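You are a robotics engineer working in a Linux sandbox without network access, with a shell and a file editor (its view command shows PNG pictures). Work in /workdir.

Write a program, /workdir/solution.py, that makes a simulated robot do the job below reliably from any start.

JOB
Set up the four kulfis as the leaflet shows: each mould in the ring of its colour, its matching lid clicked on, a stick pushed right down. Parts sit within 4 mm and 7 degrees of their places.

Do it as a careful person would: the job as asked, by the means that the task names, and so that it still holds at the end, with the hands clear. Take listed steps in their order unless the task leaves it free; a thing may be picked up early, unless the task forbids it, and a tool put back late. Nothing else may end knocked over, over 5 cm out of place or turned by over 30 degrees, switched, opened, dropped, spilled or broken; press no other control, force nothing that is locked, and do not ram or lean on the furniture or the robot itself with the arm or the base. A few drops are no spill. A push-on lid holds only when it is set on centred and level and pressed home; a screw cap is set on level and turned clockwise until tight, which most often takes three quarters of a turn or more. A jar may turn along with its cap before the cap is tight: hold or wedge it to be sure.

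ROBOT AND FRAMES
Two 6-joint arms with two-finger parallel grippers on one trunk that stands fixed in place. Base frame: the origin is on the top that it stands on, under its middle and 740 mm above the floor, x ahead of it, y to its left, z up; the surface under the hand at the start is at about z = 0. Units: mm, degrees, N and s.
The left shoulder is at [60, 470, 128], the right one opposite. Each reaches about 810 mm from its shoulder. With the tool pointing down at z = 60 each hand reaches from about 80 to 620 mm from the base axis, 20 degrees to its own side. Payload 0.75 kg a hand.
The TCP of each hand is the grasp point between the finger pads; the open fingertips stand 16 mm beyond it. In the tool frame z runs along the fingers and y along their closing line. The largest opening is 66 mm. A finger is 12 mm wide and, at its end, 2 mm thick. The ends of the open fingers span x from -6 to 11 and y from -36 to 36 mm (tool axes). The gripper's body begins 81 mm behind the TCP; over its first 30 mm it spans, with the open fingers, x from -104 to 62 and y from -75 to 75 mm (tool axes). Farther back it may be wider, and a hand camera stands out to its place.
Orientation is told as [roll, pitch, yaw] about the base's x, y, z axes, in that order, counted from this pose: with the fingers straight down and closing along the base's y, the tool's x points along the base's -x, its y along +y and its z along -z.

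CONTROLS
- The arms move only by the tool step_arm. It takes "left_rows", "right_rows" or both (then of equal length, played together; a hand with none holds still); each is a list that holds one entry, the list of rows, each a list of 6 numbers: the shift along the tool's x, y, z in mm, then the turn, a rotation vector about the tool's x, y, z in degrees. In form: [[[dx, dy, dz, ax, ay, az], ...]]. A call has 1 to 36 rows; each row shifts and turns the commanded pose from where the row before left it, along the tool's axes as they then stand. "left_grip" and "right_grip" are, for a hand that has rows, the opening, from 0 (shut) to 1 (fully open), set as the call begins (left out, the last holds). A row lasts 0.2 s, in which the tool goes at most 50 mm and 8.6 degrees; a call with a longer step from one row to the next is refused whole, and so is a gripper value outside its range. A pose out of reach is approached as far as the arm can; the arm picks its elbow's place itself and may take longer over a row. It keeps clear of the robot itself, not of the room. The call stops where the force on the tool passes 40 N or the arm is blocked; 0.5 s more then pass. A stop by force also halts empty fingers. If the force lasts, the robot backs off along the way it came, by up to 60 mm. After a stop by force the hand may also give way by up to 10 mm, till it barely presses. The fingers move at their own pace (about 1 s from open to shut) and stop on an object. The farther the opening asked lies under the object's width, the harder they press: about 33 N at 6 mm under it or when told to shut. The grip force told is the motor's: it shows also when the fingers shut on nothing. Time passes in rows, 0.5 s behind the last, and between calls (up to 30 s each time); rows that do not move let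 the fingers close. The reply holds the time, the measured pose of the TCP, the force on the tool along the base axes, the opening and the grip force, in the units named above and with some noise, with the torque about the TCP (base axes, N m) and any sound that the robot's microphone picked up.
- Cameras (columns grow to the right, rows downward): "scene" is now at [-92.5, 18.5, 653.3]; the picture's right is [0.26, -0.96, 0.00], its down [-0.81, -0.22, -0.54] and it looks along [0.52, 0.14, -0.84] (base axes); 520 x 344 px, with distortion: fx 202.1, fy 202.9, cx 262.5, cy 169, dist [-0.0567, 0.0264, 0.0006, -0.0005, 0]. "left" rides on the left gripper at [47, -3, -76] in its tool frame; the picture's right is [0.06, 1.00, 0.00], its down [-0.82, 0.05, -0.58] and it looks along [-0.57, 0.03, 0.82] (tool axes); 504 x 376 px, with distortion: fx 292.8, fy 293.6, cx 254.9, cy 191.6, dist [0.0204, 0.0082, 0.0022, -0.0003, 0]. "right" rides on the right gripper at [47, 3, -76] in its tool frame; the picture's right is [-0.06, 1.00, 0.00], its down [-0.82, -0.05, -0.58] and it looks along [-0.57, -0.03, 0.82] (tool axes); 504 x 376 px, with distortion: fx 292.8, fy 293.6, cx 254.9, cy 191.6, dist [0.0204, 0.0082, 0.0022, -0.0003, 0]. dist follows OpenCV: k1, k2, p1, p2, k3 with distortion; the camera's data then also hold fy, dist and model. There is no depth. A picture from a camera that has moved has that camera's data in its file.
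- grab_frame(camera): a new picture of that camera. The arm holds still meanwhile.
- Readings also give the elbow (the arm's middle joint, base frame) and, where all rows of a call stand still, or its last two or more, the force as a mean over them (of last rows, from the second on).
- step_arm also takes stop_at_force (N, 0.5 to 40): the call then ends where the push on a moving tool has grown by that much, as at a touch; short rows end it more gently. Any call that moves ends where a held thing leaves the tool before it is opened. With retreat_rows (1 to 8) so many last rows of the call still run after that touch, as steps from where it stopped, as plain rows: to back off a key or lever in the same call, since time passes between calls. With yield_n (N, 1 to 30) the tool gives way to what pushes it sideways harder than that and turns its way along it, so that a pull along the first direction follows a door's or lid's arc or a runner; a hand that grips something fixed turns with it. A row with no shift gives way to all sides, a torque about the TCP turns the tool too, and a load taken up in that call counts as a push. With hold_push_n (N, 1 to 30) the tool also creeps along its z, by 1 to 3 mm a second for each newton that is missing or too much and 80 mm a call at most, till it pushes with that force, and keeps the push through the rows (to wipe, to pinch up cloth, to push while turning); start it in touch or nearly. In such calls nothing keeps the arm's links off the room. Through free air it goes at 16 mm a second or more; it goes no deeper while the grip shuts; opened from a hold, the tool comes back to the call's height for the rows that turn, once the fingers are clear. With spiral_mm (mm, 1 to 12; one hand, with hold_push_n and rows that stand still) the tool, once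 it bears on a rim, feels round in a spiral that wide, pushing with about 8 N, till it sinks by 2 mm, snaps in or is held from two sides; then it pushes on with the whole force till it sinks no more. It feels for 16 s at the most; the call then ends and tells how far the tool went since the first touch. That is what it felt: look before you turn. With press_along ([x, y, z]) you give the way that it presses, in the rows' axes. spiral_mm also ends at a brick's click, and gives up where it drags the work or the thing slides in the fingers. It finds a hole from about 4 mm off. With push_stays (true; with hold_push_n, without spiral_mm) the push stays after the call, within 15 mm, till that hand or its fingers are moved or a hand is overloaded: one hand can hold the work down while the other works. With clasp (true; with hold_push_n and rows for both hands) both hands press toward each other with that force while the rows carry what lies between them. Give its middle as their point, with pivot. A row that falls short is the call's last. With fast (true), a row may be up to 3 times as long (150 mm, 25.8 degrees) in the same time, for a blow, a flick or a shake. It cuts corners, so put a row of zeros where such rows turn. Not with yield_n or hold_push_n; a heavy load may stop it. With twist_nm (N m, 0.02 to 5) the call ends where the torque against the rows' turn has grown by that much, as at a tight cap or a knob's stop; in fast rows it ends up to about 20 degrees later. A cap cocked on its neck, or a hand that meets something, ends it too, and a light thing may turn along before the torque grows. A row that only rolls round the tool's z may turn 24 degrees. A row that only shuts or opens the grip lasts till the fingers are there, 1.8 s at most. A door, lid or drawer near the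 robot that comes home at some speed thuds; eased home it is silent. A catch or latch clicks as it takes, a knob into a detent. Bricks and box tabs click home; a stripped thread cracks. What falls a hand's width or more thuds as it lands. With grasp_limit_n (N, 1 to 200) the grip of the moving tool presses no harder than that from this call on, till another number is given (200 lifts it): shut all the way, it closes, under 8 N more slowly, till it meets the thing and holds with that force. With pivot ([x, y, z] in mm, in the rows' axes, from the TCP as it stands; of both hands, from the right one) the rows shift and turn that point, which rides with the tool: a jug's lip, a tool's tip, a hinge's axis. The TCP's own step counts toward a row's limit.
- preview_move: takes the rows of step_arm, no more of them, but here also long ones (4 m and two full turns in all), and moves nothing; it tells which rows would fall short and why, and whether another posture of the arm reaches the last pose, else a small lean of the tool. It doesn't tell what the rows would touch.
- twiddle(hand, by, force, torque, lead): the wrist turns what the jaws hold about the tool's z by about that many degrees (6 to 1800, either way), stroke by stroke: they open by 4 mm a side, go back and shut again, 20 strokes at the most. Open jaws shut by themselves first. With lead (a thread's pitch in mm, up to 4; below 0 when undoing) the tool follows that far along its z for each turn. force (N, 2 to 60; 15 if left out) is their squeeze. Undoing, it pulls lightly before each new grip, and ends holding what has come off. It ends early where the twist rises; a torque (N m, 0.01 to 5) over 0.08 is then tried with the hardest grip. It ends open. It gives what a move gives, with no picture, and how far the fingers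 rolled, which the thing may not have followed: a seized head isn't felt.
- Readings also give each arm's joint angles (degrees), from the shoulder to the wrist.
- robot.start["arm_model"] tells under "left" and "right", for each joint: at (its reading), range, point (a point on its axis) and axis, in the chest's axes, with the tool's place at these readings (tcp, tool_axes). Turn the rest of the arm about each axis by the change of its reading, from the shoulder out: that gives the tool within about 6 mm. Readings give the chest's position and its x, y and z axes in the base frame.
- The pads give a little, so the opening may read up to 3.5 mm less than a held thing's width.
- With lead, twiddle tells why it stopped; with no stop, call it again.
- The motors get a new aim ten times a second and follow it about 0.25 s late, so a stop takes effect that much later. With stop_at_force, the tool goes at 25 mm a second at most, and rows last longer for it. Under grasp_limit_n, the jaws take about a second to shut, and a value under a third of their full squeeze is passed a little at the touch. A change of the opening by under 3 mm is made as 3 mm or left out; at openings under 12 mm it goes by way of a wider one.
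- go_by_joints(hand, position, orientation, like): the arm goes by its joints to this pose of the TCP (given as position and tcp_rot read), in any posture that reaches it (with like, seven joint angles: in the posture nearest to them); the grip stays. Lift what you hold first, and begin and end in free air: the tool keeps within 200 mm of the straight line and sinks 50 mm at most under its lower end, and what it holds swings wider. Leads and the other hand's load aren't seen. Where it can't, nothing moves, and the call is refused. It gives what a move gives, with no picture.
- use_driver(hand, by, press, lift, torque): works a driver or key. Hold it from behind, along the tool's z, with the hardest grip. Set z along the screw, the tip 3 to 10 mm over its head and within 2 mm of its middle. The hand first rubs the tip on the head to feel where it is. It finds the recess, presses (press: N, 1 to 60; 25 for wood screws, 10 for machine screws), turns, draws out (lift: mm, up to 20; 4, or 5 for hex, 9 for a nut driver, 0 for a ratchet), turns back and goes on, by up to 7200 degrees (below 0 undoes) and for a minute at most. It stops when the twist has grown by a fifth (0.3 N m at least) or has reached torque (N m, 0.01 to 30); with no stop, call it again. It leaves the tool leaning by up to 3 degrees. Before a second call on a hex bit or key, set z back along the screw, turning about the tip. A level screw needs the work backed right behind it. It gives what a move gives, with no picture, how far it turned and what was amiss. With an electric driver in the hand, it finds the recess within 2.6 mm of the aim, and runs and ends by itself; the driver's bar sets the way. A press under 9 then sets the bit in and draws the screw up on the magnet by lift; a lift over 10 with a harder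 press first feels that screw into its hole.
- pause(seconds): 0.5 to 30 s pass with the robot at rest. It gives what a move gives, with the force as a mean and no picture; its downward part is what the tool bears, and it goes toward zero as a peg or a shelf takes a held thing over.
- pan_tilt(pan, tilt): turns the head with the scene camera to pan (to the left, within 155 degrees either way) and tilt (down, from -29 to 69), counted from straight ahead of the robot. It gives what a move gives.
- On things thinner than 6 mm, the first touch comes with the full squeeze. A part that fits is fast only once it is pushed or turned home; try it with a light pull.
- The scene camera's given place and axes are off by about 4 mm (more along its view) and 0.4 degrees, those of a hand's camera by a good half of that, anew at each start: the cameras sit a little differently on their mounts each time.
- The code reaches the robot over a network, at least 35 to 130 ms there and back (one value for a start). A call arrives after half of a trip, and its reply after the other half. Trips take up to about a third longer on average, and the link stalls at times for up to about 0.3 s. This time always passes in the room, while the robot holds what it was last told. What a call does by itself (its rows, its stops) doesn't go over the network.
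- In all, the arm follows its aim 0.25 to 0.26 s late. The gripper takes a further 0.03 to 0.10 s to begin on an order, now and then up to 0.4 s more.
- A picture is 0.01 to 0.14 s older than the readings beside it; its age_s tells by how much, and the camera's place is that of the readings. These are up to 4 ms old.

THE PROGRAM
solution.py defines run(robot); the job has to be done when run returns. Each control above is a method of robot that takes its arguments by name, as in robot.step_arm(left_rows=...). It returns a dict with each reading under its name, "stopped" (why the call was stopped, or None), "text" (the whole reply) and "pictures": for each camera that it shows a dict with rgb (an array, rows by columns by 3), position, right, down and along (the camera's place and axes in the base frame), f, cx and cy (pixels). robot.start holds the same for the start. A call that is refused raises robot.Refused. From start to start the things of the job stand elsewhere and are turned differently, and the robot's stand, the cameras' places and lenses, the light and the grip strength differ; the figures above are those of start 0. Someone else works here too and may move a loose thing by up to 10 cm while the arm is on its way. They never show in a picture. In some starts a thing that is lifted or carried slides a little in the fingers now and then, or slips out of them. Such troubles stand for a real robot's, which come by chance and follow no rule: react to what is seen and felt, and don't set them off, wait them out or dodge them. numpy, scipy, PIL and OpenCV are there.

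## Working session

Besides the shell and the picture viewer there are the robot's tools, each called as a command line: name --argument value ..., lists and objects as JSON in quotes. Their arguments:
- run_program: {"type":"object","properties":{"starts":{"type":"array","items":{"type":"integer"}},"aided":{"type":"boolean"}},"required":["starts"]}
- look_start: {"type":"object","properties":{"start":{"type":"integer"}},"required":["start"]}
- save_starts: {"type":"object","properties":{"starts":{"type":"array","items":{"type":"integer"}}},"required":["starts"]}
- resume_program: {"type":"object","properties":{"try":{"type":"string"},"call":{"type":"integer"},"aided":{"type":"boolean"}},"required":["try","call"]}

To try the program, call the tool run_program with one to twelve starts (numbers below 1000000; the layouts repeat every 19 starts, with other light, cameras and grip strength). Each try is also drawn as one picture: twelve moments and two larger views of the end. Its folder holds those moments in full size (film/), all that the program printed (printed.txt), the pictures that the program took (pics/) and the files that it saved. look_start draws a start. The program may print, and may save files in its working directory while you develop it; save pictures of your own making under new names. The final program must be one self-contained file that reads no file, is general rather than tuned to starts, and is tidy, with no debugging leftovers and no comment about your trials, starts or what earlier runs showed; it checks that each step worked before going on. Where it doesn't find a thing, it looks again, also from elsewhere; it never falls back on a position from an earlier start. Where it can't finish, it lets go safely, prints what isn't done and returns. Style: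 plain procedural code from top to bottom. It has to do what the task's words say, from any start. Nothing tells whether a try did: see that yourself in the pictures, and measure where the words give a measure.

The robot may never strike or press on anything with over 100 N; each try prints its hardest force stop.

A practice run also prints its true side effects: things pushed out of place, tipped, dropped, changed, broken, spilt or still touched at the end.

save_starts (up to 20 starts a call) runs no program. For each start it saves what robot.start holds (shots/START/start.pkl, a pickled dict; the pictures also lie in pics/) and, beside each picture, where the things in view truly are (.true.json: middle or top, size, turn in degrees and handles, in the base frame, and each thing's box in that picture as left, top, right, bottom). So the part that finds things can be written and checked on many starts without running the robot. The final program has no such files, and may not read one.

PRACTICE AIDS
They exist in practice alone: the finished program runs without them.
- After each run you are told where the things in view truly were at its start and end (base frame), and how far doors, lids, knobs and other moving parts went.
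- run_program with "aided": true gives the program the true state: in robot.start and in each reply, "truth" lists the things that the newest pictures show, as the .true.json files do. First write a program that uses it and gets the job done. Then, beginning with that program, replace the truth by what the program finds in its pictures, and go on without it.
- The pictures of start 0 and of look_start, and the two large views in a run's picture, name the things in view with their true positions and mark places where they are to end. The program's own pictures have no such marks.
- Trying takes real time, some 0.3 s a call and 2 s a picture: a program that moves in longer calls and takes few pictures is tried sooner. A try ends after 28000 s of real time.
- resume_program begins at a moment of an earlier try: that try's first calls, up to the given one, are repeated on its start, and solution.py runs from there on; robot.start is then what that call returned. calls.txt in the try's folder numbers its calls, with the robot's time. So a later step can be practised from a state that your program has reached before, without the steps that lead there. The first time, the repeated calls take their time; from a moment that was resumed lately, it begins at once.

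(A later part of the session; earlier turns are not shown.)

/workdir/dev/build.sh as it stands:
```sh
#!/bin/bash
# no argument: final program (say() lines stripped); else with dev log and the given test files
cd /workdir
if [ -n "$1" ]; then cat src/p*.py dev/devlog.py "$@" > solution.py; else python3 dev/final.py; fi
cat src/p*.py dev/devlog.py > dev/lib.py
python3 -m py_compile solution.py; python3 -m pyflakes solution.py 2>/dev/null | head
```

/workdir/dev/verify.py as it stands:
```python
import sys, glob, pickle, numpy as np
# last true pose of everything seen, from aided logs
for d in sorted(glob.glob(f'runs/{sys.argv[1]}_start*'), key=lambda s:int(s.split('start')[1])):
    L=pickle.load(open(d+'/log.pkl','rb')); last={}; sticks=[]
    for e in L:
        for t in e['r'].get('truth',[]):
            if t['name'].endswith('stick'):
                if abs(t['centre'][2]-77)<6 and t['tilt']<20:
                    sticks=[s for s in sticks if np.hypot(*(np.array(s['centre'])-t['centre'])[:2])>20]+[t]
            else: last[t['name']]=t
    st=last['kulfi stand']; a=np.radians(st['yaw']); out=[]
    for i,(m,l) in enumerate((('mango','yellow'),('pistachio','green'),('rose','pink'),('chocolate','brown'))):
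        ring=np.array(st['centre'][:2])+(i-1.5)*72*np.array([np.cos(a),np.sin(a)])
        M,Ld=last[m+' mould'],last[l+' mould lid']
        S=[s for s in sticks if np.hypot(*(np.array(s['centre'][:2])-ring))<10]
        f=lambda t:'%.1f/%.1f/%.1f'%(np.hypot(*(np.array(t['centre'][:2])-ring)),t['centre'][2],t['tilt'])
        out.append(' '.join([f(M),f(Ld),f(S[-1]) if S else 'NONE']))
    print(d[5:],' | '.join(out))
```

View /workdir/runs/029_start41/film.png

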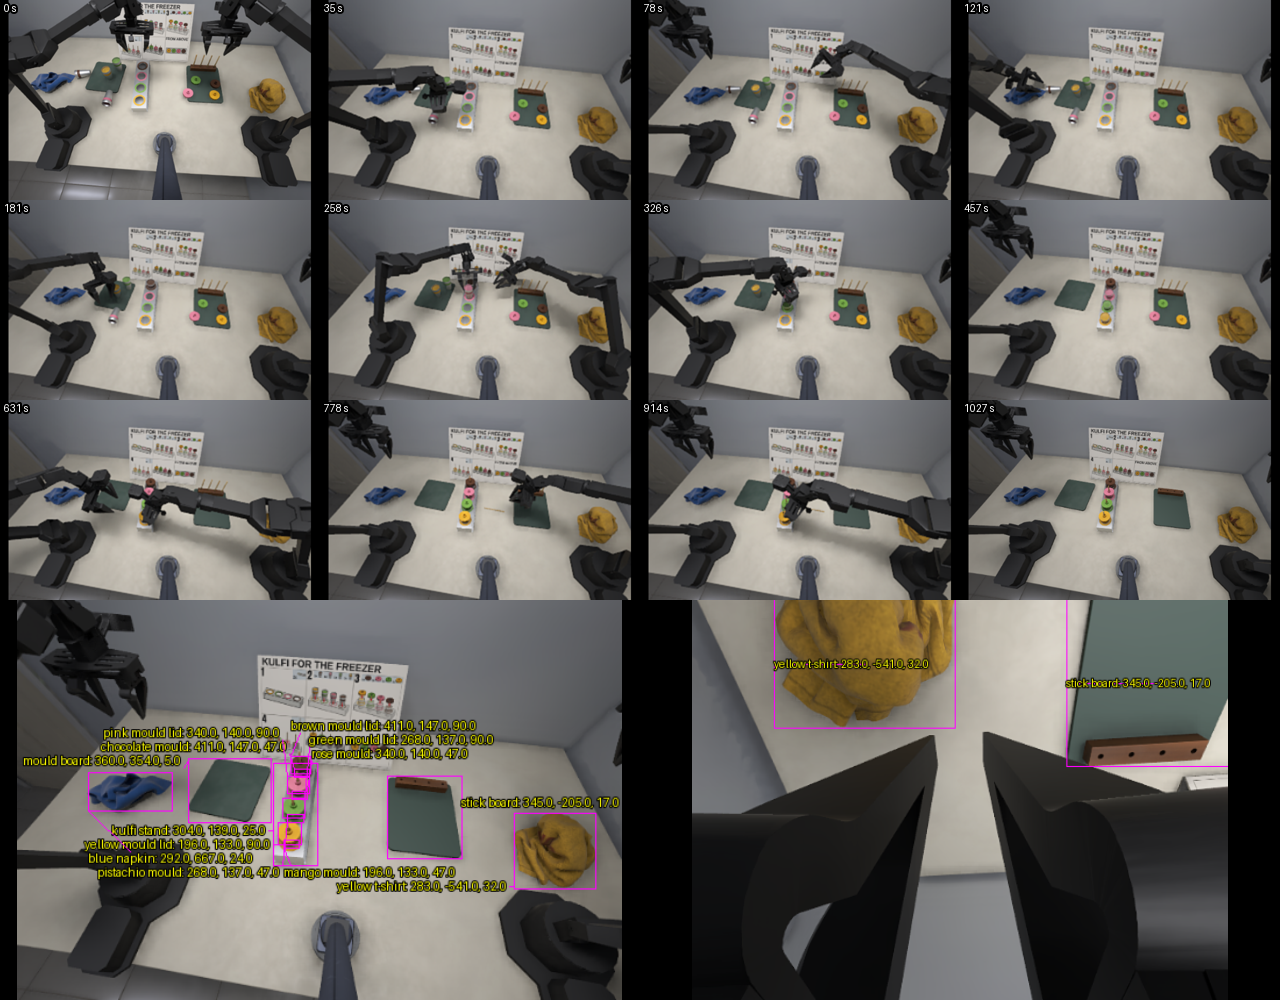

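```bash
cd /workdir; awk '/^#40[0-9] /,/^#44[0-9] /' runs/029_start41/log.txt | cut -c1-210 | head -70; echo; grep -n -B6 -A14 LOST runs/029_start45/log.txt | cut -c1-200 | head -50
```

```text
#400 t713    press 9.5 [-0.42  0.11 -0.39] F [-1.4 -2.2  8.1] 
#401 t714    press 13.0 [-0.39  1.11 -0.6 ] F [-1.5 -3.3 12.5] 
#406 t722   anchor ('lid', 'brown') [ 0.15  2.12 -0.89] 0.8241758241758241 127 sight [-0.16 -0.78 -0.6 ] 213
#406 t722   inspect ('stick', 3) [-0.49 -0.52  0.2 ] tilt 0.3 0.96 28
#406 t722 ===== ('stick', 2) pink
#410 t732 route ('stick', 2) [ 435.66 -185.7     9.38] tilt 0 2.6 right -50  seat None
#413 t739   pick look 50.0 [-0.04  1.85 -1.1 ] tilt 0.4 0.98 42
#415 t740   pick look 18.0 [0.4  0.44 0.22] tilt 0.4 1.00 44
#419 t745   gripped 4.5 [-0.51  0.    0.82]
#423 t759   anchor ('lid', 'pink') [ 0.56 -0.03 -0.44] 0.8429319371727748 135 sight [-0.06 -0.85 -0.52] 192
#423 t759   held [-22.49   2.22  13.3 ] [ -0.72 -14.77] 0.78 60
#423 t759   joint [-20.72   2.14  12.22] [ -0.69 -13.4 ] 0.77
#423 t759 NOT IN 82.5
#429 t771    touch 3.0 [ 0.51 -0.85 -3.21] F [0.9 0.1 1.6]
#430 t772    touch 6.0 [ 0.32 -0.73 -7.17] F [-0.1  0.6  1.6]
#431 t772    touch 9.0 [ 0.13  0.28 -9.85] F [-0.7 -1.6  3.1]
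#432 t773    touch 12.0 [ 0.35  0.92 -9.73] F [ 0.4 -0.8  3.9]
#433 t774    touch 15.0 [  1.21   2.1  -10.14] F [0.3 1.9 7.6]
#435 t778 ===== ('stick', 1) green
#438 t782 route ('stick', 1) [ 434.36 -228.25   11.45] tilt 0 1.4 right -40  seat None
#441 t786   pick look 50.0 [-0.57  2.21  0.3 ] tilt 0.4 1.00 48

38-#106 t202 ===== ('mould', 'pink') pink
39-#110 t211 route ('mould', 'pink') [269.91 329.78   9.64] tilt 0 0.0 left 0  seat None
40-#113 t214   pick look 50.0 [-0.49  0.36  0.8 ] tilt 0.1 0.88 113
41-#115 t216   pick look 18.0 [ 0.01  0.15 -0.56] tilt 0.1 0.69 119
42-#118 t220   gripped 45.1 [ 0.05  0.   -0.5 ]
43-   !! #119 step_arm stopped in row 9 (left hand): the held thing left the tool; the commanded pose is now the measured one {'stopped in row 9 (left hand)': 'the held thing left the tool; the comman
44:#119 t223 LOST ('mould', 'pink') 13.8
45-#119 t223 ===== ('mould', 'pink') pink
46-#126 t230 route ('mould', 'pink') [265.9  321.82   8.88] tilt 0 0.0 left 0  seat None
47-#129 t233   pick look 50.0 [-0.53  0.31  1.28] tilt 0.3 0.86 76
48-#131 t234   pick look 18.0 [-0.35  0.18 -0.47] tilt 0.1 0.71 119
49-#134 t239   gripped 44.4 [-0.98  0.   -0.91]
50-#138 t249   anchor stand [ 0.39 -0.15  0.29] 0.6870967741935484 310 sight [-0.2   0.85 -0.49] 279
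51-#138 t249   held [ 0.21  0.11 -0.76] [ 0.24 -0.28] 0.79 110
52-#138 t249   joint [ 0.2   0.11 -0.77] [ 0.27 -0.27] 0.78
53-#142 t265   anchor stand [ 0.04 -0.05  0.4 ] 0.6754098360655738 305 sight [ 0.85  0.49 -0.2 ] 312
54-#142 t265   held [-0.56  2.76  0.83] [ 0.13 -0.9 ] 0.96 110
55-#142 t265   joint [-0.73  0.57  0.44] [-0.42 -1.  ] 0.87
56-#145 t269    down 43 [ 0.78 -0.23 42.12] F [ 2.3 -5.5 -0.4]
57-#146 t270    down 34 [-0.08  0.67 34.03] F [-0.6 -0.7 -0.1]
58-#147 t272    down 20 [ 0.27 -0.32 21.39] F [-0.1 -1.  -0.1]
```

```bash
cd /workdir; cp -r src dev/old/src_029; dev/build.sh dev/t_drop.py; tail -5 solution.py
```

```text
def run(robot):
    global RNG
    RNG = np.random.default_rng(int(abs(robot.start['left_position'][0]) * 10))
    try: _run(spy(robot))
    finally: dump()
```

run_program --starts '[51,52,53,54,55,56,57,58,59,60,62,64]' --aided true

```text
start 51: the program ran to its end; ended at 1385 s after 761 calls; force stops 0; side effects: none; picture: runs/030_start51/film.png
truly, at the start (base frame, mm): kulfi stand middle [417.0, 128.0, 25.0], turned -80.0 degrees; mango mould middle [314.0, 548.0, 19.0], turned -179.0 degrees; bamboo stick middle [492.0, -129.0, 67.0], turned -90.0 degrees; pistachio mould middle [457.0, 348.0, 49.0], turned 43.0 degrees; bamboo stick middle [492.0, -169.0, 67.0], turned -90.0 degrees; rose mould middle [371.0, 408.0, 49.0], turned -25.0 degrees; bamboo stick middle [491.0, -209.0, 67.0], turned -90.0 degrees; chocolate mould middle [450.0, 430.0, 49.0], turned 45.0 degrees; bamboo stick middle [491.0, -249.0, 67.0], turned -90.0 degrees; yellow mould lid middle [316.0, -259.0, 20.0], turned -135.0 degrees; green mould lid middle [406.0, -142.0, 20.0], turned -90.0 degrees; pink mould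 lid middle [325.0, -106.0, 20.0], turned -176.0 degrees; brown mould lid middle [424.0, -243.0, 20.0], turned 100.0 degrees; stick board middle [396.0, -189.0, 17.0], turned -90.0 degrees; kulfi leaflet middle [618.0, 149.0, 133.0], turned -90.0 degrees; mould board middle [377.0, 414.0, 5.0], turned -89.0 degrees
truly, at the end (base frame, mm): kulfi stand middle [417.0, 128.0, 25.0], turned -80.0 degrees; mango mould middle [400.0, 234.0, 47.0], turned -148.0 degrees; pistachio mould middle [412.0, 164.0, 47.0], turned 21.0 degrees; rose mould middle [424.0, 92.0, 47.0], turned -60.0 degrees; bamboo stick middle [425.0, 93.0, 77.0], turned -59.0 degrees; chocolate mould middle [435.0, 20.0, 47.0], turned 1.0 degrees; bamboo stick middle [435.0, 19.0, 77.0], turned 160.0 degrees; yellow mould lid middle [400.0, 234.0, 90.0], turned -95.0 degrees; green mould lid middle [412.0, 164.0, 90.0], turned 25.0 degrees; pink mould lid middle [424.0, 92.0, 90.0], turned -91.0 degrees; brown mould lid middle [435.0, 20.0, 90.0], turned 155.0 degrees; yellow t-shirt middle [333.0, -491.0, 32.0], its own corners (two of the hem, then the upper outer ends) [[254.0, -495.0, 1.0], [326.0, -487.0, 1.0], [382.0, -589.0, 1.0], [278.0, -414.0, 1.0]], the middle of its top edge [417.0, -514.0, 5.0], 21% lying open; mould board middle [377.0, 414.0, 5.0], turned -89.0 degrees; blue napkin middle [342.0, 718.0, 25.0], its own corners [[300.0, 726.0, 1.0], [338.0, 828.0, 1.0], [292.0, 737.0, 49.0], [407.0, 594.0, 3.0]], 21% lying open; stick board middle [399.0, -183.0, 17.0], turned -91.0 degrees
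All four kulfis are set up.

start 52: the program ran to its end; ended at 1454 s after 815 calls; force stops 0; side effects: none; picture: runs/030_start52/film.png
truly, at the start (base frame, mm): kulfi stand middle [301.0, 119.0, 25.0], turned -178.0 degrees; mango mould middle [324.0, 424.0, 49.0], turned -173.0 degrees; bamboo stick middle [440.0, -145.0, 67.0], turned -90.0 degrees; pistachio mould middle [363.0, 338.0, 49.0], turned 99.0 degrees; bamboo stick middle [440.0, -185.0, 67.0], turned -90.0 degrees; rose mould middle [252.0, 293.0, 49.0], turned 121.0 degrees; bamboo stick middle [440.0, -225.0, 67.0], turned -90.0 degrees; chocolate mould middle [387.0, 471.0, 19.0], turned 8.0 degrees; bamboo stick middle [440.0, -265.0, 67.0], turned -90.0 degrees; yellow mould lid middle [256.0, -278.0, 20.0], turned -45.0 degrees; green mould lid middle [354.0, -158.0, 20.0], turned -90.0 degrees; pink mould lid middle [266.0, -158.0, 20.0], turned -90.0 degrees; brown mould lid middle [354.0, -252.0, 20.0], turned -90.0 degrees; stick board middle [345.0, -205.0, 17.0], turned -90.0 degrees; kulfi leaflet middle [595.0, 116.0, 133.0], turned -90.0 degrees; mould board middle [339.0, 331.0, 5.0], turned -84.0 degrees
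truly, at the end (base frame, mm): kulfi stand middle [301.0, 118.0, 25.0], turned -178.0 degrees; mango mould middle [408.0, 122.0, 47.0], turned 149.0 degrees; pistachio mould middle [337.0, 120.0, 47.0], turned 175.0 degrees; bamboo stick middle [336.0, 121.0, 77.0], turned -143.0 degrees; rose mould middle [267.0, 117.0, 47.0], turned 121.0 degrees; bamboo stick middle [267.0, 118.0, 77.0], turned -39.0 degrees; chocolate mould middle [194.0, 114.0, 47.0], turned -114.0 degrees; bamboo stick middle [195.0, 115.0, 77.0], turned -53.0 degrees; yellow mould lid middle [408.0, 122.0, 90.0], turned 3.0 degrees; green mould lid middle [337.0, 120.0, 90.0], turned -62.0 degrees; pink mould lid middle [267.0, 117.0, 90.0], turned -46.0 degrees; brown mould lid middle [194.0, 114.0, 90.0], turned -51.0 degrees; yellow t-shirt middle [283.0, -541.0, 32.0], its own corners (two of the hem, then the upper outer ends) [[204.0, -545.0, 1.0], [276.0, -537.0, 1.0], [332.0, -639.0, 1.0], [228.0, -464.0, 1.0]], the middle of its top edge [367.0, -564.0, 5.0], 21% lying open; mould board middle [339.0, 331.0, 5.0], turned -84.0 degrees; blue napkin middle [292.0, 668.0, 25.0], its own corners [[250.0, 676.0, 1.0], [288.0, 778.0, 1.0], [242.0, 687.0, 49.0], [357.0, 544.0, 3.0]], 21% lying open; stick board middle [346.0, -204.0, 17.0], turned -91.0 degrees
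All four kulfis are set up.

start 53: the program ran to its end; ended at 1304 s after 705 calls; force stops 0; side effects: none; picture: runs/030_start53/film.png
truly, at the start (base frame, mm): kulfi stand middle [317.0, 62.0, 25.0], turned -178.0 degrees; mango mould middle [215.0, 560.0, 20.0], turned -92.0 degrees; bamboo stick middle [436.0, -41.0, 67.0], turned -89.0 degrees; pistachio mould middle [355.0, 417.0, 49.0], turned 82.0 degrees; bamboo stick middle [437.0, -81.0, 67.0], turned -89.0 degrees; rose mould middle [251.0, 439.0, 49.0], turned 73.0 degrees; bamboo stick middle [438.0, -121.0, 67.0], turned -89.0 degrees; chocolate mould middle [413.0, 566.0, 49.0], turned 135.0 degrees; bamboo stick middle [439.0, -161.0, 67.0], turned -89.0 degrees; yellow mould lid middle [294.0, -208.0, 17.0], turned -23.0 degrees; green mould lid middle [380.0, -41.0, 20.0], turned 116.0 degrees; pink mould lid middle [278.0, -49.0, 20.0], turned 6.0 degrees; brown mould lid middle [391.0, -177.0, 20.0], turned 89.0 degrees; stick board middle [342.0, -103.0, 17.0], turned -89.0 degrees; kulfi leaflet middle [580.0, 180.0, 133.0], turned -90.0 degrees; yellow t-shirt middle [283.0, -441.0, 32.0], its own corners (two of the hem, then the upper outer ends) [[204.0, -445.0, 1.0], [276.0, -437.0, 1.0], [332.0, -539.0, 1.0], [228.0, -364.0, 1.0]], the middle of its top edge [367.0, -464.0, 5.0], 21% lying open
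truly, at the end (base frame, mm): kulfi stand middle [317.0, 62.0, 25.0], turned -178.0 degrees; mango mould middle [426.0, 65.0, 47.0], turned -16.0 degrees; bamboo stick middle [462.0, -13.0, 3.0], turned -130.0 degrees; pistachio mould middle [354.0, 63.0, 47.0], turned 37.0 degrees; bamboo stick middle [353.0, 63.0, 77.0], turned -133.0 degrees; rose mould middle [281.0, 59.0, 47.0], turned 39.0 degrees; bamboo stick middle [280.0, 59.0, 77.0], turned -51.0 degrees; chocolate mould middle [209.0, 56.0, 47.0], turned 75.0 degrees; bamboo stick middle [209.0, 56.0, 77.0], turned -51.0 degrees; yellow mould lid middle [426.0, 65.0, 90.0], turned -31.0 degrees; green mould lid middle [354.0, 63.0, 90.0], turned 147.0 degrees; pink mould lid middle [281.0, 59.0, 90.0], turned 13.0 degrees; brown mould lid middle [209.0, 56.0, 90.0], turned 171.0 degrees; yellow t-shirt middle [283.0, -441.0, 32.0], its own corners (two of the hem, then the upper outer ends) [[204.0, -445.0, 1.0], [276.0, -437.0, 1.0], [332.0, -539.0, 1.0], [228.0, -364.0, 1.0]], the middle of its top edge [367.0, -464.0, 5.0], 21% lying open; mould board middle [350.0, 480.0, 5.0], turned -93.0 degrees; blue napkin middle [291.0, 768.0, 25.0], its own corners [[250.0, 776.0, 1.0], [288.0, 878.0, 1.0], [242.0, 787.0, 49.0], [357.0, 644.0, 3.0]], 21% lying open
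Not done: yellow stick

start 54: the program ran to its end; ended at 1988 s after 1058 calls; force stops 0; side effects: none; picture: runs/030_start54/film.png
truly, at the start (base frame, mm): kulfi stand middle [296.0, 143.0, 25.0], turned 173.0 degrees; mango mould middle [259.0, 438.0, 49.0], turned 161.0 degrees; bamboo stick middle [440.0, -145.0, 67.0], turned -90.0 degrees; pistachio mould middle [427.0, 385.0, 49.0], turned 174.0 degrees; bamboo stick middle [440.0, -185.0, 67.0], turned -90.0 degrees; rose mould middle [331.0, 215.0, 23.0], turned 170.0 degrees; bamboo stick middle [440.0, -225.0, 67.0], turned -90.0 degrees; chocolate mould middle [454.0, 503.0, 20.0], turned 8.0 degrees; bamboo stick middle [440.0, -265.0, 67.0], turned -90.0 degrees; yellow mould lid middle [266.0, -252.0, 20.0], turned -90.0 degrees; green mould lid middle [354.0, -158.0, 20.0], turned -90.0 degrees; pink mould lid middle [266.0, -158.0, 20.0], turned -90.0 degrees; brown mould lid middle [347.0, -292.0, 20.0], turned 2.0 degrees; stick board middle [345.0, -205.0, 17.0], turned -90.0 degrees; kulfi leaflet middle [571.0, 135.0, 133.0], turned -91.0 degrees; mould board middle [351.0, 366.0, 5.0], turned -88.0 degrees
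truly, at the end (base frame, mm): kulfi stand middle [296.0, 143.0, 25.0], turned 173.0 degrees; mango mould middle [403.0, 130.0, 47.0], turned -31.0 degrees; bamboo stick middle [403.0, 130.0, 77.0], turned -132.0 degrees; pistachio mould middle [433.0, 192.0, 19.0], turned 85.0 degrees; bamboo stick middle [261.0, 147.0, 77.0], turned -131.0 degrees; rose mould middle [260.0, 147.0, 47.0], turned -141.0 degrees; bamboo stick middle [187.0, 155.0, 77.0], turned -100.0 degrees; chocolate mould middle [188.0, 155.0, 47.0], turned 163.0 degrees; bamboo stick middle [440.0, -266.0, 67.0], turned -90.0 degrees; yellow mould lid middle [403.0, 130.0, 90.0], turned 22.0 degrees; green mould lid middle [354.0, -158.0, 20.0], turned -90.0 degrees; pink mould lid middle [260.0, 147.0, 90.0], turned -25.0 degrees; brown mould lid middle [188.0, 155.0, 90.0], turned 76.0 degrees; yellow t-shirt middle [283.0, -541.0, 32.0], its own corners (two of the hem, then the upper outer ends) [[204.0, -545.0, 1.0], [276.0, -537.0, 1.0], [332.0, -639.0, 1.0], [228.0, -464.0, 1.0]], the middle of its top edge [367.0, -564.0, 5.0], 21% lying open; mould board middle [348.0, 367.0, 5.0], turned -89.0 degrees; blue napkin middle [292.0, 668.0, 25.0], its own corners [[250.0, 676.0, 1.0], [288.0, 778.0, 1.0], [242.0, 687.0, 49.0], [357.0, 544.0, 3.0]], 21% lying open
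Not done: green mould, green lid, green stick

start 55: the program ran to its end; ended at 1548 s after 932 calls; force stops 0; side effects: none; picture: runs/030_start55/film.png
truly, at the start (base frame, mm): kulfi stand middle [309.0, 172.0, 25.0], turned 41.0 degrees; mango mould middle [335.0, 614.0, 19.0], turned -14.0 degrees; bamboo stick middle [440.0, -45.0, 67.0], turned -90.0 degrees; pistachio mould middle [394.0, 387.0, 49.0], turned 56.0 degrees; bamboo stick middle [440.0, -85.0, 67.0], turned -90.0 degrees; rose mould middle [272.0, 381.0, 49.0], turned 23.0 degrees; bamboo stick middle [440.0, -125.0, 67.0], turned -90.0 degrees; chocolate mould middle [384.0, 600.0, 19.0], turned 17.0 degrees; bamboo stick middle [440.0, -165.0, 67.0], turned -90.0 degrees; yellow mould lid middle [245.0, -199.0, 17.0], turned -92.0 degrees; green mould lid middle [386.0, -24.0, 20.0], turned -113.0 degrees; pink mould lid middle [272.0, -24.0, 20.0], turned 77.0 degrees; brown mould lid middle [382.0, -174.0, 20.0], turned 104.0 degrees; stick board middle [345.0, -105.0, 17.0], turned -90.0 degrees; kulfi leaflet middle [574.0, 252.0, 133.0], turned -92.0 degrees; mould board middle [340.0, 465.0, 5.0], turned -90.0 degrees
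truly, at the end (base frame, mm): kulfi stand middle [309.0, 172.0, 25.0], turned 41.0 degrees; mango mould middle [228.0, 102.0, 47.0], turned -68.0 degrees; pistachio mould middle [282.0, 147.0, 47.0], turned 26.0 degrees; bamboo stick middle [283.0, 147.0, 77.0], turned 3.0 degrees; rose mould middle [337.0, 194.0, 47.0], turned 88.0 degrees; bamboo stick middle [227.0, 102.0, 77.0], turned -33.0 degrees; chocolate mould middle [340.0, 835.0, 20.0], turned 160.0 degrees; bamboo stick middle [440.0, -165.0, 67.0], turned -90.0 degrees; yellow mould lid middle [228.0, 102.0, 90.0], turned -127.0 degrees; green mould lid middle [282.0, 147.0, 90.0], turned -63.0 degrees; pink mould lid middle [337.0, 194.0, 90.0], turned 109.0 degrees; brown mould lid middle [382.0, -174.0, 20.0], turned 104.0 degrees; yellow t-shirt middle [283.0, -441.0, 32.0], its own corners (two of the hem, then the upper outer ends) [[204.0, -445.0, 1.0], [276.0, -437.0, 1.0], [332.0, -539.0, 1.0], [228.0, -364.0, 1.0]], the middle of its top edge [367.0, -464.0, 5.0], 21% lying open; mould board middle [339.0, 462.0, 5.0], turned -90.0 degrees; kulfi leaflet middle [574.0, 252.0, 133.0], turned -92.0 degrees; blue napkin middle [291.0, 768.0, 25.0], its own corners [[250.0, 776.0, 1.0], [285.0, 882.0, 1.0], [243.0, 788.0, 50.0], [360.0, 643.0, 3.0]], 21% lying open
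Not done: brown mould, brown lid, brown stick

start 56: the program ran to its end; ended at 1450 s after 825 calls; force stops 0; side effects: none; picture: runs/030_start56/film.png
truly, at the start (base frame, mm): kulfi stand middle [344.0, 113.0, 25.0], turned 4.0 degrees; mango mould middle [307.0, 386.0, 49.0], turned 76.0 degrees; bamboo stick middle [490.0, -195.0, 67.0], turned -90.0 degrees; pistachio mould middle [458.0, 225.0, 49.0], turned -38.0 degrees; bamboo stick middle [490.0, -235.0, 67.0], turned -90.0 degrees; rose mould middle [333.0, 281.0, 49.0], turned 89.0 degrees; bamboo stick middle [490.0, -275.0, 67.0], turned -90.0 degrees; chocolate mould middle [425.0, 373.0, 49.0], turned -16.0 degrees; bamboo stick middle [490.0, -315.0, 67.0], turned -90.0 degrees; yellow mould lid middle [316.0, -302.0, 20.0], turned -90.0 degrees; green mould lid middle [445.0, -210.0, 20.0], turned 84.0 degrees; pink mould lid middle [363.0, -185.0, 20.0], turned -151.0 degrees; brown mould lid middle [406.0, -333.0, 20.0], turned -143.0 degrees; stick board middle [395.0, -255.0, 17.0], turned -90.0 degrees; kulfi leaflet middle [633.0, 39.0, 133.0], turned -91.0 degrees; mould board middle [394.0, 304.0, 5.0], turned -88.0 degrees
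truly, at the end (base frame, mm): kulfi stand middle [344.0, 113.0, 25.0], turned 4.0 degrees; mango mould middle [236.0, 105.0, 47.0], turned 163.0 degrees; pistachio mould middle [309.0, 110.0, 47.0], turned -44.0 degrees; rose mould middle [379.0, 117.0, 47.0], turned 82.0 degrees; bamboo stick middle [309.0, 110.0, 77.0], turned 31.0 degrees; chocolate mould middle [453.0, 120.0, 47.0], turned 158.0 degrees; bamboo stick middle [235.0, 105.0, 77.0], turned -111.0 degrees; yellow mould lid middle [236.0, 105.0, 90.0], turned -81.0 degrees; green mould lid middle [309.0, 110.0, 90.0], turned -12.0 degrees; pink mould lid middle [379.0, 117.0, 90.0], turned -49.0 degrees; brown mould lid middle [453.0, 120.0, 90.0], turned -157.0 degrees; yellow t-shirt middle [333.0, -591.0, 32.0], its own corners (two of the hem, then the upper outer ends) [[254.0, -595.0, 1.0], [326.0, -587.0, 1.0], [382.0, -689.0, 1.0], [278.0, -514.0, 1.0]], the middle of its top edge [417.0, -614.0, 5.0], 21% lying open; blue napkin middle [342.0, 618.0, 25.0], its own corners [[300.0, 626.0, 1.0], [338.0, 728.0, 1.0], [292.0, 637.0, 49.0], [407.0, 494.0, 3.0]], 21% lying open; mould board middle [397.0, 333.0, 5.0], turned -84.0 degrees; stick board middle [398.0, -256.0, 17.0], turned -90.0 degrees
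All four kulfis are set up.

start 57: the program ran to its end; ended at 1418 s after 798 calls; force stops 0; side effects: none; picture: runs/030_start57/film.png
truly, at the start (base frame, mm): kulfi stand middle [381.0, 124.0, 25.0], turned 45.0 degrees; mango mould middle [264.0, 530.0, 19.0], turned 51.0 degrees; bamboo stick middle [490.0, -95.0, 67.0], turned -90.0 degrees; pistachio mould middle [362.0, 430.0, 49.0], turned 84.0 degrees; bamboo stick middle [490.0, -135.0, 67.0], turned -90.0 degrees; rose mould middle [261.0, 285.0, 19.0], turned -51.0 degrees; bamboo stick middle [490.0, -175.0, 67.0], turned -90.0 degrees; chocolate mould middle [449.0, 475.0, 49.0], turned 39.0 degrees; bamboo stick middle [490.0, -215.0, 67.0], turned -90.0 degrees; yellow mould lid middle [292.0, -260.0, 16.0], turned 31.0 degrees; green mould lid middle [447.0, -90.0, 20.0], turned -1.0 degrees; pink mould lid middle [330.0, -72.0, 20.0], turned 69.0 degrees; brown mould lid middle [431.0, -193.0, 20.0], turned 161.0 degrees; stick board middle [395.0, -155.0, 17.0], turned -90.0 degrees; kulfi leaflet middle [635.0, 186.0, 133.0], turned -91.0 degrees; mould board middle [391.0, 406.0, 5.0], turned -91.0 degrees
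truly, at the end (base frame, mm): kulfi stand middle [381.0, 124.0, 25.0], turned 45.0 degrees; mango mould middle [306.0, 48.0, 47.0], turned -42.0 degrees; pistachio mould middle [357.0, 98.0, 47.0], turned 8.0 degrees; bamboo stick middle [405.0, 150.0, 77.0], turned 16.0 degrees; rose mould middle [405.0, 150.0, 47.0], turned -97.0 degrees; bamboo stick middle [357.0, 97.0, 77.0], turned 49.0 degrees; chocolate mould middle [458.0, 201.0, 47.0], turned 126.0 degrees; bamboo stick middle [305.0, 49.0, 77.0], turned -37.0 degrees; yellow mould lid middle [306.0, 48.0, 90.0], turned 83.0 degrees; green mould lid middle [357.0, 98.0, 90.0], turned 38.0 degrees; pink mould lid middle [405.0, 150.0, 90.0], turned -169.0 degrees; brown mould lid middle [458.0, 201.0, 90.0], turned 124.0 degrees; yellow t-shirt middle [333.0, -491.0, 32.0], its own corners (two of the hem, then the upper outer ends) [[254.0, -495.0, 1.0], [326.0, -487.0, 1.0], [382.0, -589.0, 1.0], [278.0, -414.0, 1.0]], the middle of its top edge [417.0, -514.0, 5.0], 21% lying open; mould board middle [391.0, 407.0, 5.0], turned -90.0 degrees; blue napkin middle [341.0, 718.0, 25.0], its own corners [[300.0, 726.0, 1.0], [338.0, 828.0, 1.0], [292.0, 737.0, 49.0], [407.0, 594.0, 3.0]], 21% lying open
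All four kulfis are set up.

start 58: the program ran to its end; ended at 1718 s after 960 calls; force stops 0; side effects: none; picture: runs/030_start58/film.png
truly, at the start (base frame, mm): kulfi stand middle [381.0, 185.0, 25.0], turned 130.0 degrees; mango mould middle [394.0, 509.0, 49.0], turned -51.0 degrees; bamboo stick middle [490.0, -45.0, 67.0], turned -90.0 degrees; pistachio mould middle [465.0, 421.0, 49.0], turned -61.0 degrees; bamboo stick middle [490.0, -85.0, 67.0], turned -90.0 degrees; rose mould middle [314.0, 490.0, 49.0], turned 137.0 degrees; bamboo stick middle [490.0, -125.0, 67.0], turned -90.0 degrees; chocolate mould middle [477.0, 564.0, 49.0], turned -163.0 degrees; bamboo stick middle [490.0, -165.0, 67.0], turned -90.0 degrees; yellow mould lid middle [305.0, -195.0, 20.0], turned -69.0 degrees; green mould lid middle [413.0, -5.0, 19.0], turned -137.0 degrees; pink mould lid middle [316.0, -58.0, 20.0], turned -90.0 degrees; brown mould lid middle [404.0, -152.0, 20.0], turned -90.0 degrees; stick board middle [395.0, -105.0, 17.0], turned -90.0 degrees; kulfi leaflet middle [630.0, 180.0, 133.0], turned -90.0 degrees; mould board middle [393.0, 488.0, 5.0], turned -97.0 degrees
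truly, at the end (base frame, mm): kulfi stand middle [381.0, 185.0, 25.0], turned 130.0 degrees; mango mould middle [449.0, 101.0, 47.0], turned 105.0 degrees; bamboo stick middle [314.0, 267.0, 77.0], turned 4.0 degrees; pistachio mould middle [405.0, 157.0, 47.0], turned -52.0 degrees; bamboo stick middle [359.0, 211.0, 77.0], turned 55.0 degrees; rose mould middle [360.0, 212.0, 47.0], turned -18.0 degrees; bamboo stick middle [405.0, 157.0, 77.0], turned -12.0 degrees; chocolate mould middle [314.0, 268.0, 47.0], turned 135.0 degrees; bamboo stick middle [448.0, 102.0, 77.0], turned 137.0 degrees; yellow mould lid middle [449.0, 101.0, 90.0], turned -166.0 degrees; green mould lid middle [405.0, 157.0, 90.0], turned -164.0 degrees; pink mould lid middle [360.0, 212.0, 90.0], turned -60.0 degrees; brown mould lid middle [314.0, 268.0, 90.0], turned 42.0 degrees; yellow t-shirt middle [333.0, -441.0, 32.0], its own corners (two of the hem, then the upper outer ends) [[254.0, -445.0, 1.0], [326.0, -437.0, 1.0], [382.0, -539.0, 1.0], [278.0, -364.0, 1.0]], the middle of its top edge [417.0, -464.0, 5.0], 21% lying open; mould board middle [393.0, 488.0, 5.0], turned -97.0 degrees
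All four kulfis are set up.

start 59: the program ran to its end; ended at 1656 s after 878 calls; force stops 0; side effects: none; picture: runs/030_start59/film.png
truly, at the start (base frame, mm): kulfi stand middle [311.0, 88.0, 25.0], turned -33.0 degrees; mango mould middle [273.0, 505.0, 20.0], turned -161.0 degrees; bamboo stick middle [440.0, -145.0, 67.0], turned -90.0 degrees; pistachio mould middle [348.0, 316.0, 49.0], turned -149.0 degrees; bamboo stick middle [440.0, -185.0, 67.0], turned -90.0 degrees; rose mould middle [263.0, 350.0, 49.0], turned 117.0 degrees; bamboo stick middle [440.0, -225.0, 67.0], turned -90.0 degrees; chocolate mould middle [364.0, 396.0, 49.0], turned -172.0 degrees; bamboo stick middle [440.0, -265.0, 67.0], turned -90.0 degrees; yellow mould lid middle [266.0, -252.0, 20.0], turned -90.0 degrees; green mould lid middle [337.0, -143.0, 20.0], turned -178.0 degrees; pink mould lid middle [266.0, -158.0, 20.0], turned -90.0 degrees; brown mould lid middle [381.0, -308.0, 18.0], turned 30.0 degrees; stick board middle [345.0, -205.0, 17.0], turned -90.0 degrees; kulfi leaflet middle [591.0, 63.0, 133.0], turned -91.0 degrees; mould board middle [332.0, 375.0, 5.0], turned -86.0 degrees
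truly, at the end (base frame, mm): kulfi stand middle [311.0, 88.0, 25.0], turned -33.0 degrees; mango mould middle [221.0, 145.0, 47.0], turned -25.0 degrees; pistachio mould middle [281.0, 108.0, 47.0], turned 40.0 degrees; bamboo stick middle [281.0, 109.0, 77.0], turned -39.0 degrees; rose mould middle [341.0, 67.0, 47.0], turned -19.0 degrees; bamboo stick middle [341.0, 67.0, 77.0], turned -148.0 degrees; chocolate mould middle [404.0, 29.0, 47.0], turned 152.0 degrees; bamboo stick middle [540.0, -170.0, 3.0], turned -111.0 degrees; yellow mould lid middle [221.0, 145.0, 90.0], turned 48.0 degrees; green mould lid middle [281.0, 108.0, 90.0], turned -134.0 degrees; pink mould lid middle [341.0, 67.0, 90.0], turned -155.0 degrees; brown mould lid middle [404.0, 29.0, 90.0], turned 75.0 degrees; yellow t-shirt middle [283.0, -541.0, 32.0], its own corners (two of the hem, then the upper outer ends) [[204.0, -545.0, 1.0], [276.0, -537.0, 1.0], [332.0, -639.0, 1.0], [228.0, -464.0, 1.0]], the middle of its top edge [367.0, -564.0, 5.0], 21% lying open; mould board middle [331.0, 375.0, 5.0], turned -86.0 degrees; blue napkin middle [292.0, 667.0, 24.0], its own corners [[250.0, 676.0, 1.0], [288.0, 779.0, 1.0], [243.0, 684.0, 47.0], [357.0, 543.0, 3.0]], 21% lying open; stick board middle [343.0, -213.0, 17.0], turned -91.0 degrees
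Not done: brown stick

start 60: the program ran to its end; ended at 1496 s after 852 calls; force stops 0; side effects: none; picture: runs/030_start60/film.png
truly, at the start (base frame, mm): kulfi stand middle [304.0, 139.0, 25.0], turned 3.0 degrees; mango mould middle [344.0, 327.0, 49.0], turned 17.0 degrees; bamboo stick middle [440.0, -145.0, 67.0], turned -90.0 degrees; pistachio mould middle [409.0, 285.0, 49.0], turned 4.0 degrees; bamboo stick middle [440.0, -185.0, 67.0], turned -90.0 degrees; rose mould middle [215.0, 305.0, 19.0], turned 93.0 degrees; bamboo stick middle [440.0, -225.0, 67.0], turned -90.0 degrees; chocolate mould middle [364.0, 491.0, 19.0], turned 12.0 degrees; bamboo stick middle [440.0, -265.0, 67.0], turned -90.0 degrees; yellow mould lid middle [266.0, -252.0, 20.0], turned -90.0 degrees; green mould lid middle [354.0, -158.0, 20.0], turned -90.0 degrees; pink mould lid middle [269.0, -112.0, 20.0], turned 32.0 degrees; brown mould lid middle [338.0, -266.0, 20.0], turned -166.0 degrees; stick board middle [345.0, -205.0, 17.0], turned -90.0 degrees; kulfi leaflet middle [590.0, 92.0, 133.0], turned -89.0 degrees; mould board middle [359.0, 355.0, 5.0], turned -94.0 degrees
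truly, at the end (base frame, mm): kulfi stand middle [304.0, 139.0, 25.0], turned 3.0 degrees; mango mould middle [196.0, 132.0, 47.0], turned -19.0 degrees; bamboo stick middle [410.0, 146.0, 77.0], turned -90.0 degrees; pistachio mould middle [269.0, 137.0, 47.0], turned -24.0 degrees; bamboo stick middle [269.0, 137.0, 77.0], turned 87.0 degrees; rose mould middle [341.0, 142.0, 47.0], turned -135.0 degrees; bamboo stick middle [197.0, 132.0, 77.0], turned 108.0 degrees; chocolate mould middle [411.0, 146.0, 47.0], turned 136.0 degrees; bamboo stick middle [341.0, 142.0, 77.0], turned -146.0 degrees; yellow mould lid middle [196.0, 132.0, 90.0], turned -100.0 degrees; green mould lid middle [269.0, 137.0, 90.0], turned -38.0 degrees; pink mould lid middle [341.0, 142.0, 90.0], turned -20.0 degrees; brown mould lid middle [411.0, 146.0, 90.0], turned 157.0 degrees; yellow t-shirt middle [283.0, -541.0, 32.0], its own corners (two of the hem, then the upper outer ends) [[204.0, -545.0, 1.0], [276.0, -537.0, 1.0], [332.0, -639.0, 1.0], [228.0, -464.0, 1.0]], the middle of its top edge [367.0, -564.0, 5.0], 21% lying open; mould board middle [360.0, 355.0, 5.0], turned -94.0 degrees; blue napkin middle [292.0, 667.0, 24.0], its own corners [[250.0, 676.0, 1.0], [288.0, 779.0, 1.0], [246.0, 684.0, 48.0], [357.0, 544.0, 3.0]], 21% lying open
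All four kulfis are set up.

start 62: the program ran to its end; ended at 1704 s after 950 calls; force stops 0; side effects: none; picture: runs/030_start62/film.png
truly, at the start (base frame, mm): kulfi stand middle [361.0, 13.0, 25.0], turned 144.0 degrees; mango mould middle [295.0, 328.0, 49.0], turned 17.0 degrees; bamboo stick middle [490.0, -195.0, 67.0], turned -90.0 degrees; pistachio mould middle [474.0, 318.0, 49.0], turned 46.0 degrees; bamboo stick middle [490.0, -235.0, 67.0], turned -90.0 degrees; rose mould middle [254.0, 249.0, 19.0], turned 113.0 degrees; bamboo stick middle [490.0, -275.0, 67.0], turned -90.0 degrees; chocolate mould middle [425.0, 399.0, 49.0], turned -145.0 degrees; bamboo stick middle [490.0, -315.0, 67.0], turned -90.0 degrees; yellow mould lid middle [288.0, -355.0, 16.0], turned 75.0 degrees; green mould lid middle [392.0, -198.0, 20.0], turned 2.0 degrees; pink mould lid middle [316.0, -208.0, 20.0], turned -90.0 degrees; brown mould lid middle [435.0, -306.0, 20.0], turned -90.0 degrees; stick board middle [395.0, -255.0, 17.0], turned -90.0 degrees; kulfi leaflet middle [632.0, 93.0, 133.0], turned -91.0 degrees; mould board middle [392.0, 315.0, 5.0], turned -88.0 degrees
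truly, at the end (base frame, mm): kulfi stand middle [361.0, 14.0, 25.0], turned 144.0 degrees; mango mould middle [449.0, -51.0, 47.0], turned 61.0 degrees; pistachio mould middle [391.0, -8.0, 47.0], turned 99.0 degrees; bamboo stick middle [331.0, 36.0, 77.0], turned -35.0 degrees; rose mould middle [331.0, 36.0, 47.0], turned -89.0 degrees; bamboo stick middle [448.0, -51.0, 77.0], turned 166.0 degrees; chocolate mould middle [274.0, 77.0, 47.0], turned -154.0 degrees; bamboo stick middle [391.0, -8.0, 77.0], turned 60.0 degrees; yellow mould lid middle [449.0, -51.0, 90.0], turned -33.0 degrees; green mould lid middle [391.0, -8.0, 90.0], turned 14.0 degrees; pink mould lid middle [331.0, 36.0, 90.0], turned -58.0 degrees; brown mould lid middle [274.0, 77.0, 90.0], turned -13.0 degrees; yellow t-shirt middle [333.0, -591.0, 32.0], its own corners (two of the hem, then the upper outer ends) [[254.0, -595.0, 1.0], [326.0, -587.0, 1.0], [382.0, -689.0, 1.0], [278.0, -514.0, 1.0]], the middle of its top edge [417.0, -614.0, 5.0], 21% lying open; blue napkin middle [342.0, 618.0, 25.0], its own corners [[300.0, 626.0, 1.0], [338.0, 728.0, 1.0], [292.0, 637.0, 49.0], [407.0, 494.0, 3.0]], 21% lying open; mould board middle [391.0, 315.0, 5.0], turned -88.0 degrees; stick board middle [399.0, -257.0, 17.0], turned -91.0 degrees
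All four kulfis are set up.

start 64: the program ran to its end; ended at 1569 s after 836 calls; force stops 0; side effects: none; picture: runs/030_start64/film.png
truly, at the start (base frame, mm): kulfi stand middle [308.0, -4.0, 25.0], turned 163.0 degrees; mango mould middle [288.0, 412.0, 49.0], turned 79.0 degrees; bamboo stick middle [440.0, -145.0, 67.0], turned -90.0 degrees; pistachio mould middle [335.0, 269.0, 49.0], turned 81.0 degrees; bamboo stick middle [440.0, -185.0, 67.0], turned -90.0 degrees; rose mould middle [269.0, 330.0, 49.0], turned 92.0 degrees; bamboo stick middle [440.0, -225.0, 67.0], turned -90.0 degrees; chocolate mould middle [426.0, 397.0, 49.0], turned -67.0 degrees; bamboo stick middle [440.0, -265.0, 67.0], turned -90.0 degrees; yellow mould lid middle [266.0, -252.0, 20.0], turned -90.0 degrees; green mould lid middle [391.0, -144.0, 20.0], turned -78.0 degrees; pink mould lid middle [266.0, -158.0, 20.0], turned -90.0 degrees; brown mould lid middle [354.0, -252.0, 20.0], turned -90.0 degrees; stick board middle [345.0, -205.0, 17.0], turned -90.0 degrees; kulfi leaflet middle [589.0, 99.0, 133.0], turned -92.0 degrees; yellow t-shirt middle [283.0, -541.0, 32.0], its own corners (two of the hem, then the upper outer ends) [[204.0, -545.0, 1.0], [276.0, -537.0, 1.0], [332.0, -639.0, 1.0], [228.0, -464.0, 1.0]], the middle of its top edge [367.0, -564.0, 5.0], 21% lying open
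truly, at the end (base frame, mm): kulfi stand middle [308.0, -4.0, 25.0], turned 162.0 degrees; mango mould middle [410.0, -38.0, 47.0], turned -44.0 degrees; pistachio mould middle [344.0, -15.0, 47.0], turned -27.0 degrees; rose mould middle [275.0, 7.0, 47.0], turned 61.0 degrees; bamboo stick middle [274.0, 6.0, 77.0], turned -147.0 degrees; chocolate mould middle [206.0, 29.0, 47.0], turned 61.0 degrees; bamboo stick middle [205.0, 29.0, 77.0], turned 101.0 degrees; yellow mould lid middle [410.0, -38.0, 90.0], turned -82.0 degrees; green mould lid middle [344.0, -15.0, 90.0], turned -35.0 degrees; pink mould lid middle [275.0, 7.0, 90.0], turned -97.0 degrees; brown mould lid middle [206.0, 29.0, 90.0], turned 94.0 degrees; yellow t-shirt middle [283.0, -541.0, 32.0], its own corners (two of the hem, then the upper outer ends) [[204.0, -545.0, 1.0], [276.0, -537.0, 1.0], [332.0, -639.0, 1.0], [228.0, -464.0, 1.0]], the middle of its top edge [367.0, -564.0, 5.0], 21% lying open; mould board middle [351.0, 357.0, 5.0], turned -88.0 degrees; blue napkin middle [292.0, 668.0, 25.0], its own corners [[250.0, 676.0, 1.0], [288.0, 778.0, 1.0], [242.0, 687.0, 49.0], [357.0, 544.0, 3.0]], 21% lying open; stick board middle [349.0, -200.0, 17.0], turned -91.0 degrees
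All four kulfis are set up.
```

```bash
cd /workdir; grep -c DROP runs/030_start*/log.txt | tr '\n' ' '; for s in 53 54 55 59; do echo "#### $s"; python3 dev/drops.py 030_start$s short 2>/dev/null | cut -c1-260; done; head -30 dev/drops.py
```

```text
runs/030_start51/log.txt:8 runs/030_start52/log.txt:7 runs/030_start53/log.txt:5 runs/030_start54/log.txt:7 runs/030_start55/log.txt:8 runs/030_start56/log.txt:9 runs/030_start57/log.txt:8 runs/030_start58/log.txt:10 runs/030_start59/log.txt:9 runs/030_start60/log.txt:8 runs/030_start62/log.txt:11 runs/030_start64/log.txt:7 #### 53
#### 54
#### 55
#### 59
"""one line per part that was dropped or had trouble: dev/drops.py 015"""
import sys,glob,re
for d in sorted(glob.glob(f'/workdir/runs/{sys.argv[1]}_start*'),key=lambda s:int(s.split('start')[-1])):
    lines=open(d+'/log.txt').read().split('\n'); segs=[]; key=None
    for l in lines:
        m=re.match(r"#(\d+) t(\d+) ===== \('(\w+)', '?(\w+)'?\) (\w+)",l)
        if m:
            k=(m[3],m[5])
            if k!=key: segs.append([f'{m[3]} {m[5]} #{m[1]}:']); key=k
            else: segs[-1].append('|')
            continue
        if not segs: continue
        s=segs[-1]; w=l.split()
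        if 'left the tool' in l: s.append('SLIP')
        elif '!!' in l and not re.search(r"None \{'heard': '[^']*'\}$",l): s.append('!!'+w[1]+' '+' '.join(w[3:12]))
        elif len(w)>2:
            if w[2] in('DROP','MISSED','GIVEUP','NOTFOUND','meeting'): s.append(w[2]+(w[0] if w[2]!='DROP' else ''))
            elif w[2]=='NO': s.append('NOAPPR'+w[-1]+w[0])
            elif w[2]=='NOT' : s.append('notin')
            elif w[2]=='FOUND':
                n=re.findall(r'-?\d+\.?\d*',l.split(')',1)[1].split('true')[0]); s.append('found(%s,%s,%s t%s)'%(*[round(float(x)) for x in n[:3]],n[3]))
            elif w[2]=='route':
                m=re.search(r'tilt \d+ (\S+) (\w+) (-?\d+) (.*?)(None|\(|$)',l)
                s.append('noroute' if m[1]=='inf' else m[2][0]+m[3]+('' if 'seat' in m[4] else '>'+m[4].strip().replace(' ','')))
    print('##',d.split('/')[-1],open(d+'/printed.txt').read().strip()[-150:],'t',re.findall(r' t(\d+) ',' '.join(lines))[-1])
    for s in segs:
        t=' '.join(s).replace('DROP notin |','DROP').replace('SLIP notin |','SLIP')
        if len(s)>2 and not (len(sys.argv)>2 and re.fullmatch(r'[^:]*: (\S+ )?\S+ DROP found\([^)]*\) [lr]-?\d+',t)): print('  ',t[:330])
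```

```bash
cd /workdir; python3 dev/drops.py 030 short | cut -c1-300
```

```text
## 030_start51 All four kulfis are set up. t 1374
   mould green #167: l0 DROP notin
   lid yellow #322: r-10>table DROP | found(291,-57,11 t0) l40 l-10
   stick yellow #384: r-10>otherhand meeting#396 DROP | found(415,-135,11 t90) r80>table r-110>table l-60 l70
   stick pink #583: r-50 DROP found(557,-184,5 t85) r100>table r-60
## 030_start52 All four kulfis are set up. t 1446
   mould brown #49: l40 DROP found(428,211,18 t83) l-90>waisttable l50
   mould green #172: l0 DROP found(351,216,24 t92) l-120>table l-90>table l-50
   lid green #397: r-40 NOAPPR1#404 r-30 DROP found(399,-94,18 t14) r-40
## 030_start53 Not done: yellow stick t 1304
   mould yellow #144: l120>table l-50
   lid brown #343: r-20 DROP found(321,-50,19 t1) r-10 NOAPPR1#370 r-10
   stick yellow #409: r-40 DROP found(459,-10,9 t86) noroute
   stick yellow #644: noroute noroute noroute | noroute | noroute GIVEUP#705
## 030_start54 Not done: green mould, green lid, green stick t 1978
   mould yellow #87: l10 SLIP found(430,185,20 t85) noroute noroute noroute noroute noroute
   mould pink #193: l-80>waisttable DROP | found(307,305,28 t84) l50
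   mould yellow #248: noroute noroute noroute l-100>table NOAPPR1#301 l90>table SLIP | found(425,198,19 t84) l90>table l-50 SLIP found(291,-30,19 t85) r-50
   mould green #409: l-90>waisttable DROP | found(433,182,20 t84) noroute noroute noroute noroute noroute | noroute noroute noroute noroute noroute | noroute noroute noroute noroute noroute GIVEUP#665
   lid pink #725: r-30 NOAPPR1#732 r-30
## 030_start55 Not done: brown mould, brown lid, brown stick t 1539
   mould pink #122: l10 DROP found(278,311,19 t84) l90>table l50
   mould yellow #212: l-90>table DROP | found(614,514,22 t83) l-50
   mould brown #272: l-80 DROP NOTFOUND#376 | NOTFOUND#480 | NOTFOUND#584 GIVEUP#584
## 030_start56 All four kulfis are set up. t 1442
   mould yellow #174: l0 DROP found(389,167,20 t84) noroute l-70
   lid green #376: r-30 DROP found(424,-16,12 t179) r160>otherhand meeting#414
   stick green #638: r-40 DROP found(484,-23,2 t90) r-60 r60
   stick yellow #718: r-30 DROP found(575,-328,-1 t90) r-110>table r70
## 030_start57 All four kulfis are set up. t 1411
   lid pink #239: r-50 DROP found(446,-139,21 t174) r160>otherhand meeting#277
   lid brown #436: r-20>table DROP | found(374,-163,18 t0) l40 l-50
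   stick brown #502: l50 l-50 DROP found(517,-17,2 t90) r-110>table r-80>otherhand meeting#585
## 030_start58 All four kulfis are set up. t 1710
   mould yellow #50: l-10 DROP found(425,525,27 t84) l90>waisttable l-50
   mould green #127: l0 NOAPPR1#134 l-40 DROP found(400,704,17 t84) l60
   lid pink #422: r-60 DROP found(315,-56,20 t0) l40 l-20
   stick brown #588: l60 l-40 DROP found(513,-13,3 t90) noroute
   stick yellow #785: r-50 DROP found(537,-69,20 t70) r50>waisttable r-60
   stick brown #883: r50>table r50>otherhand meeting#913
## 030_start59 Not done: brown stick t 1656
   mould pink #132: l0 NOAPPR1#139 l-50 DROP found(216,351,19 t84) l60
   lid pink #351: r-20 DROP found(276,-15,10 t180) r170>otherhand meeting#419
   lid pink #485: r-180>otherhand meeting#501
   stick yellow #539: r-40 DROP found(436,-25,2 t90) noroute r60 r60
   stick pink #676: r-30 DROP found(441,-45,2 t90) noroute noroute noroute noroute r70
   stick brown #772: r-30 DROP found(543,-167,3 t90) noroute
   stick brown #855: noroute | noroute | noroute GIVEUP#878
## 030_start60 All four kulfis are set up. t 1485
   mould green #138: l0 DROP found(346,206,23 t92) l90>table l40
   mould yellow #229: l0 DROP found(325,210,19 t84) l-90>waisttable l-50
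   lid pink #359: l40 l-20 DROP found(331,17,11 t0) l0 NOAPPR2#397 l0
   stick pink #603: r-50 notin
   stick pink #782: found(503,-170,8 t85) r-90
## 030_start62 All four kulfis are set up. t 1692
   mould pink #53: l-50 DROP found(142,156,18 t84) l-70 NOAPPR0#82 l60 NOAPPR0#85 l-60 NOAPPR0#88 l60
   mould green #159: l-20 DROP found(477,195,21 t84) l-100>table l-50
   stick yellow #752: r-20 DROP found(525,-115,3 t90) r-100>table r-60
## 030_start64 All four kulfis are set up. t 1560
   mould green #80: l-10 DROP found(428,71,19 t84) l90>table l-50
   lid pink #367: r-10 SLIP found(266,-157,21 t0) r-10
   stick pink #619: r-10 DROP found(347,-100,4 t90) r60 MISSED#673 r-60 MISSED#692 r50 MISSED#710 r-60
```

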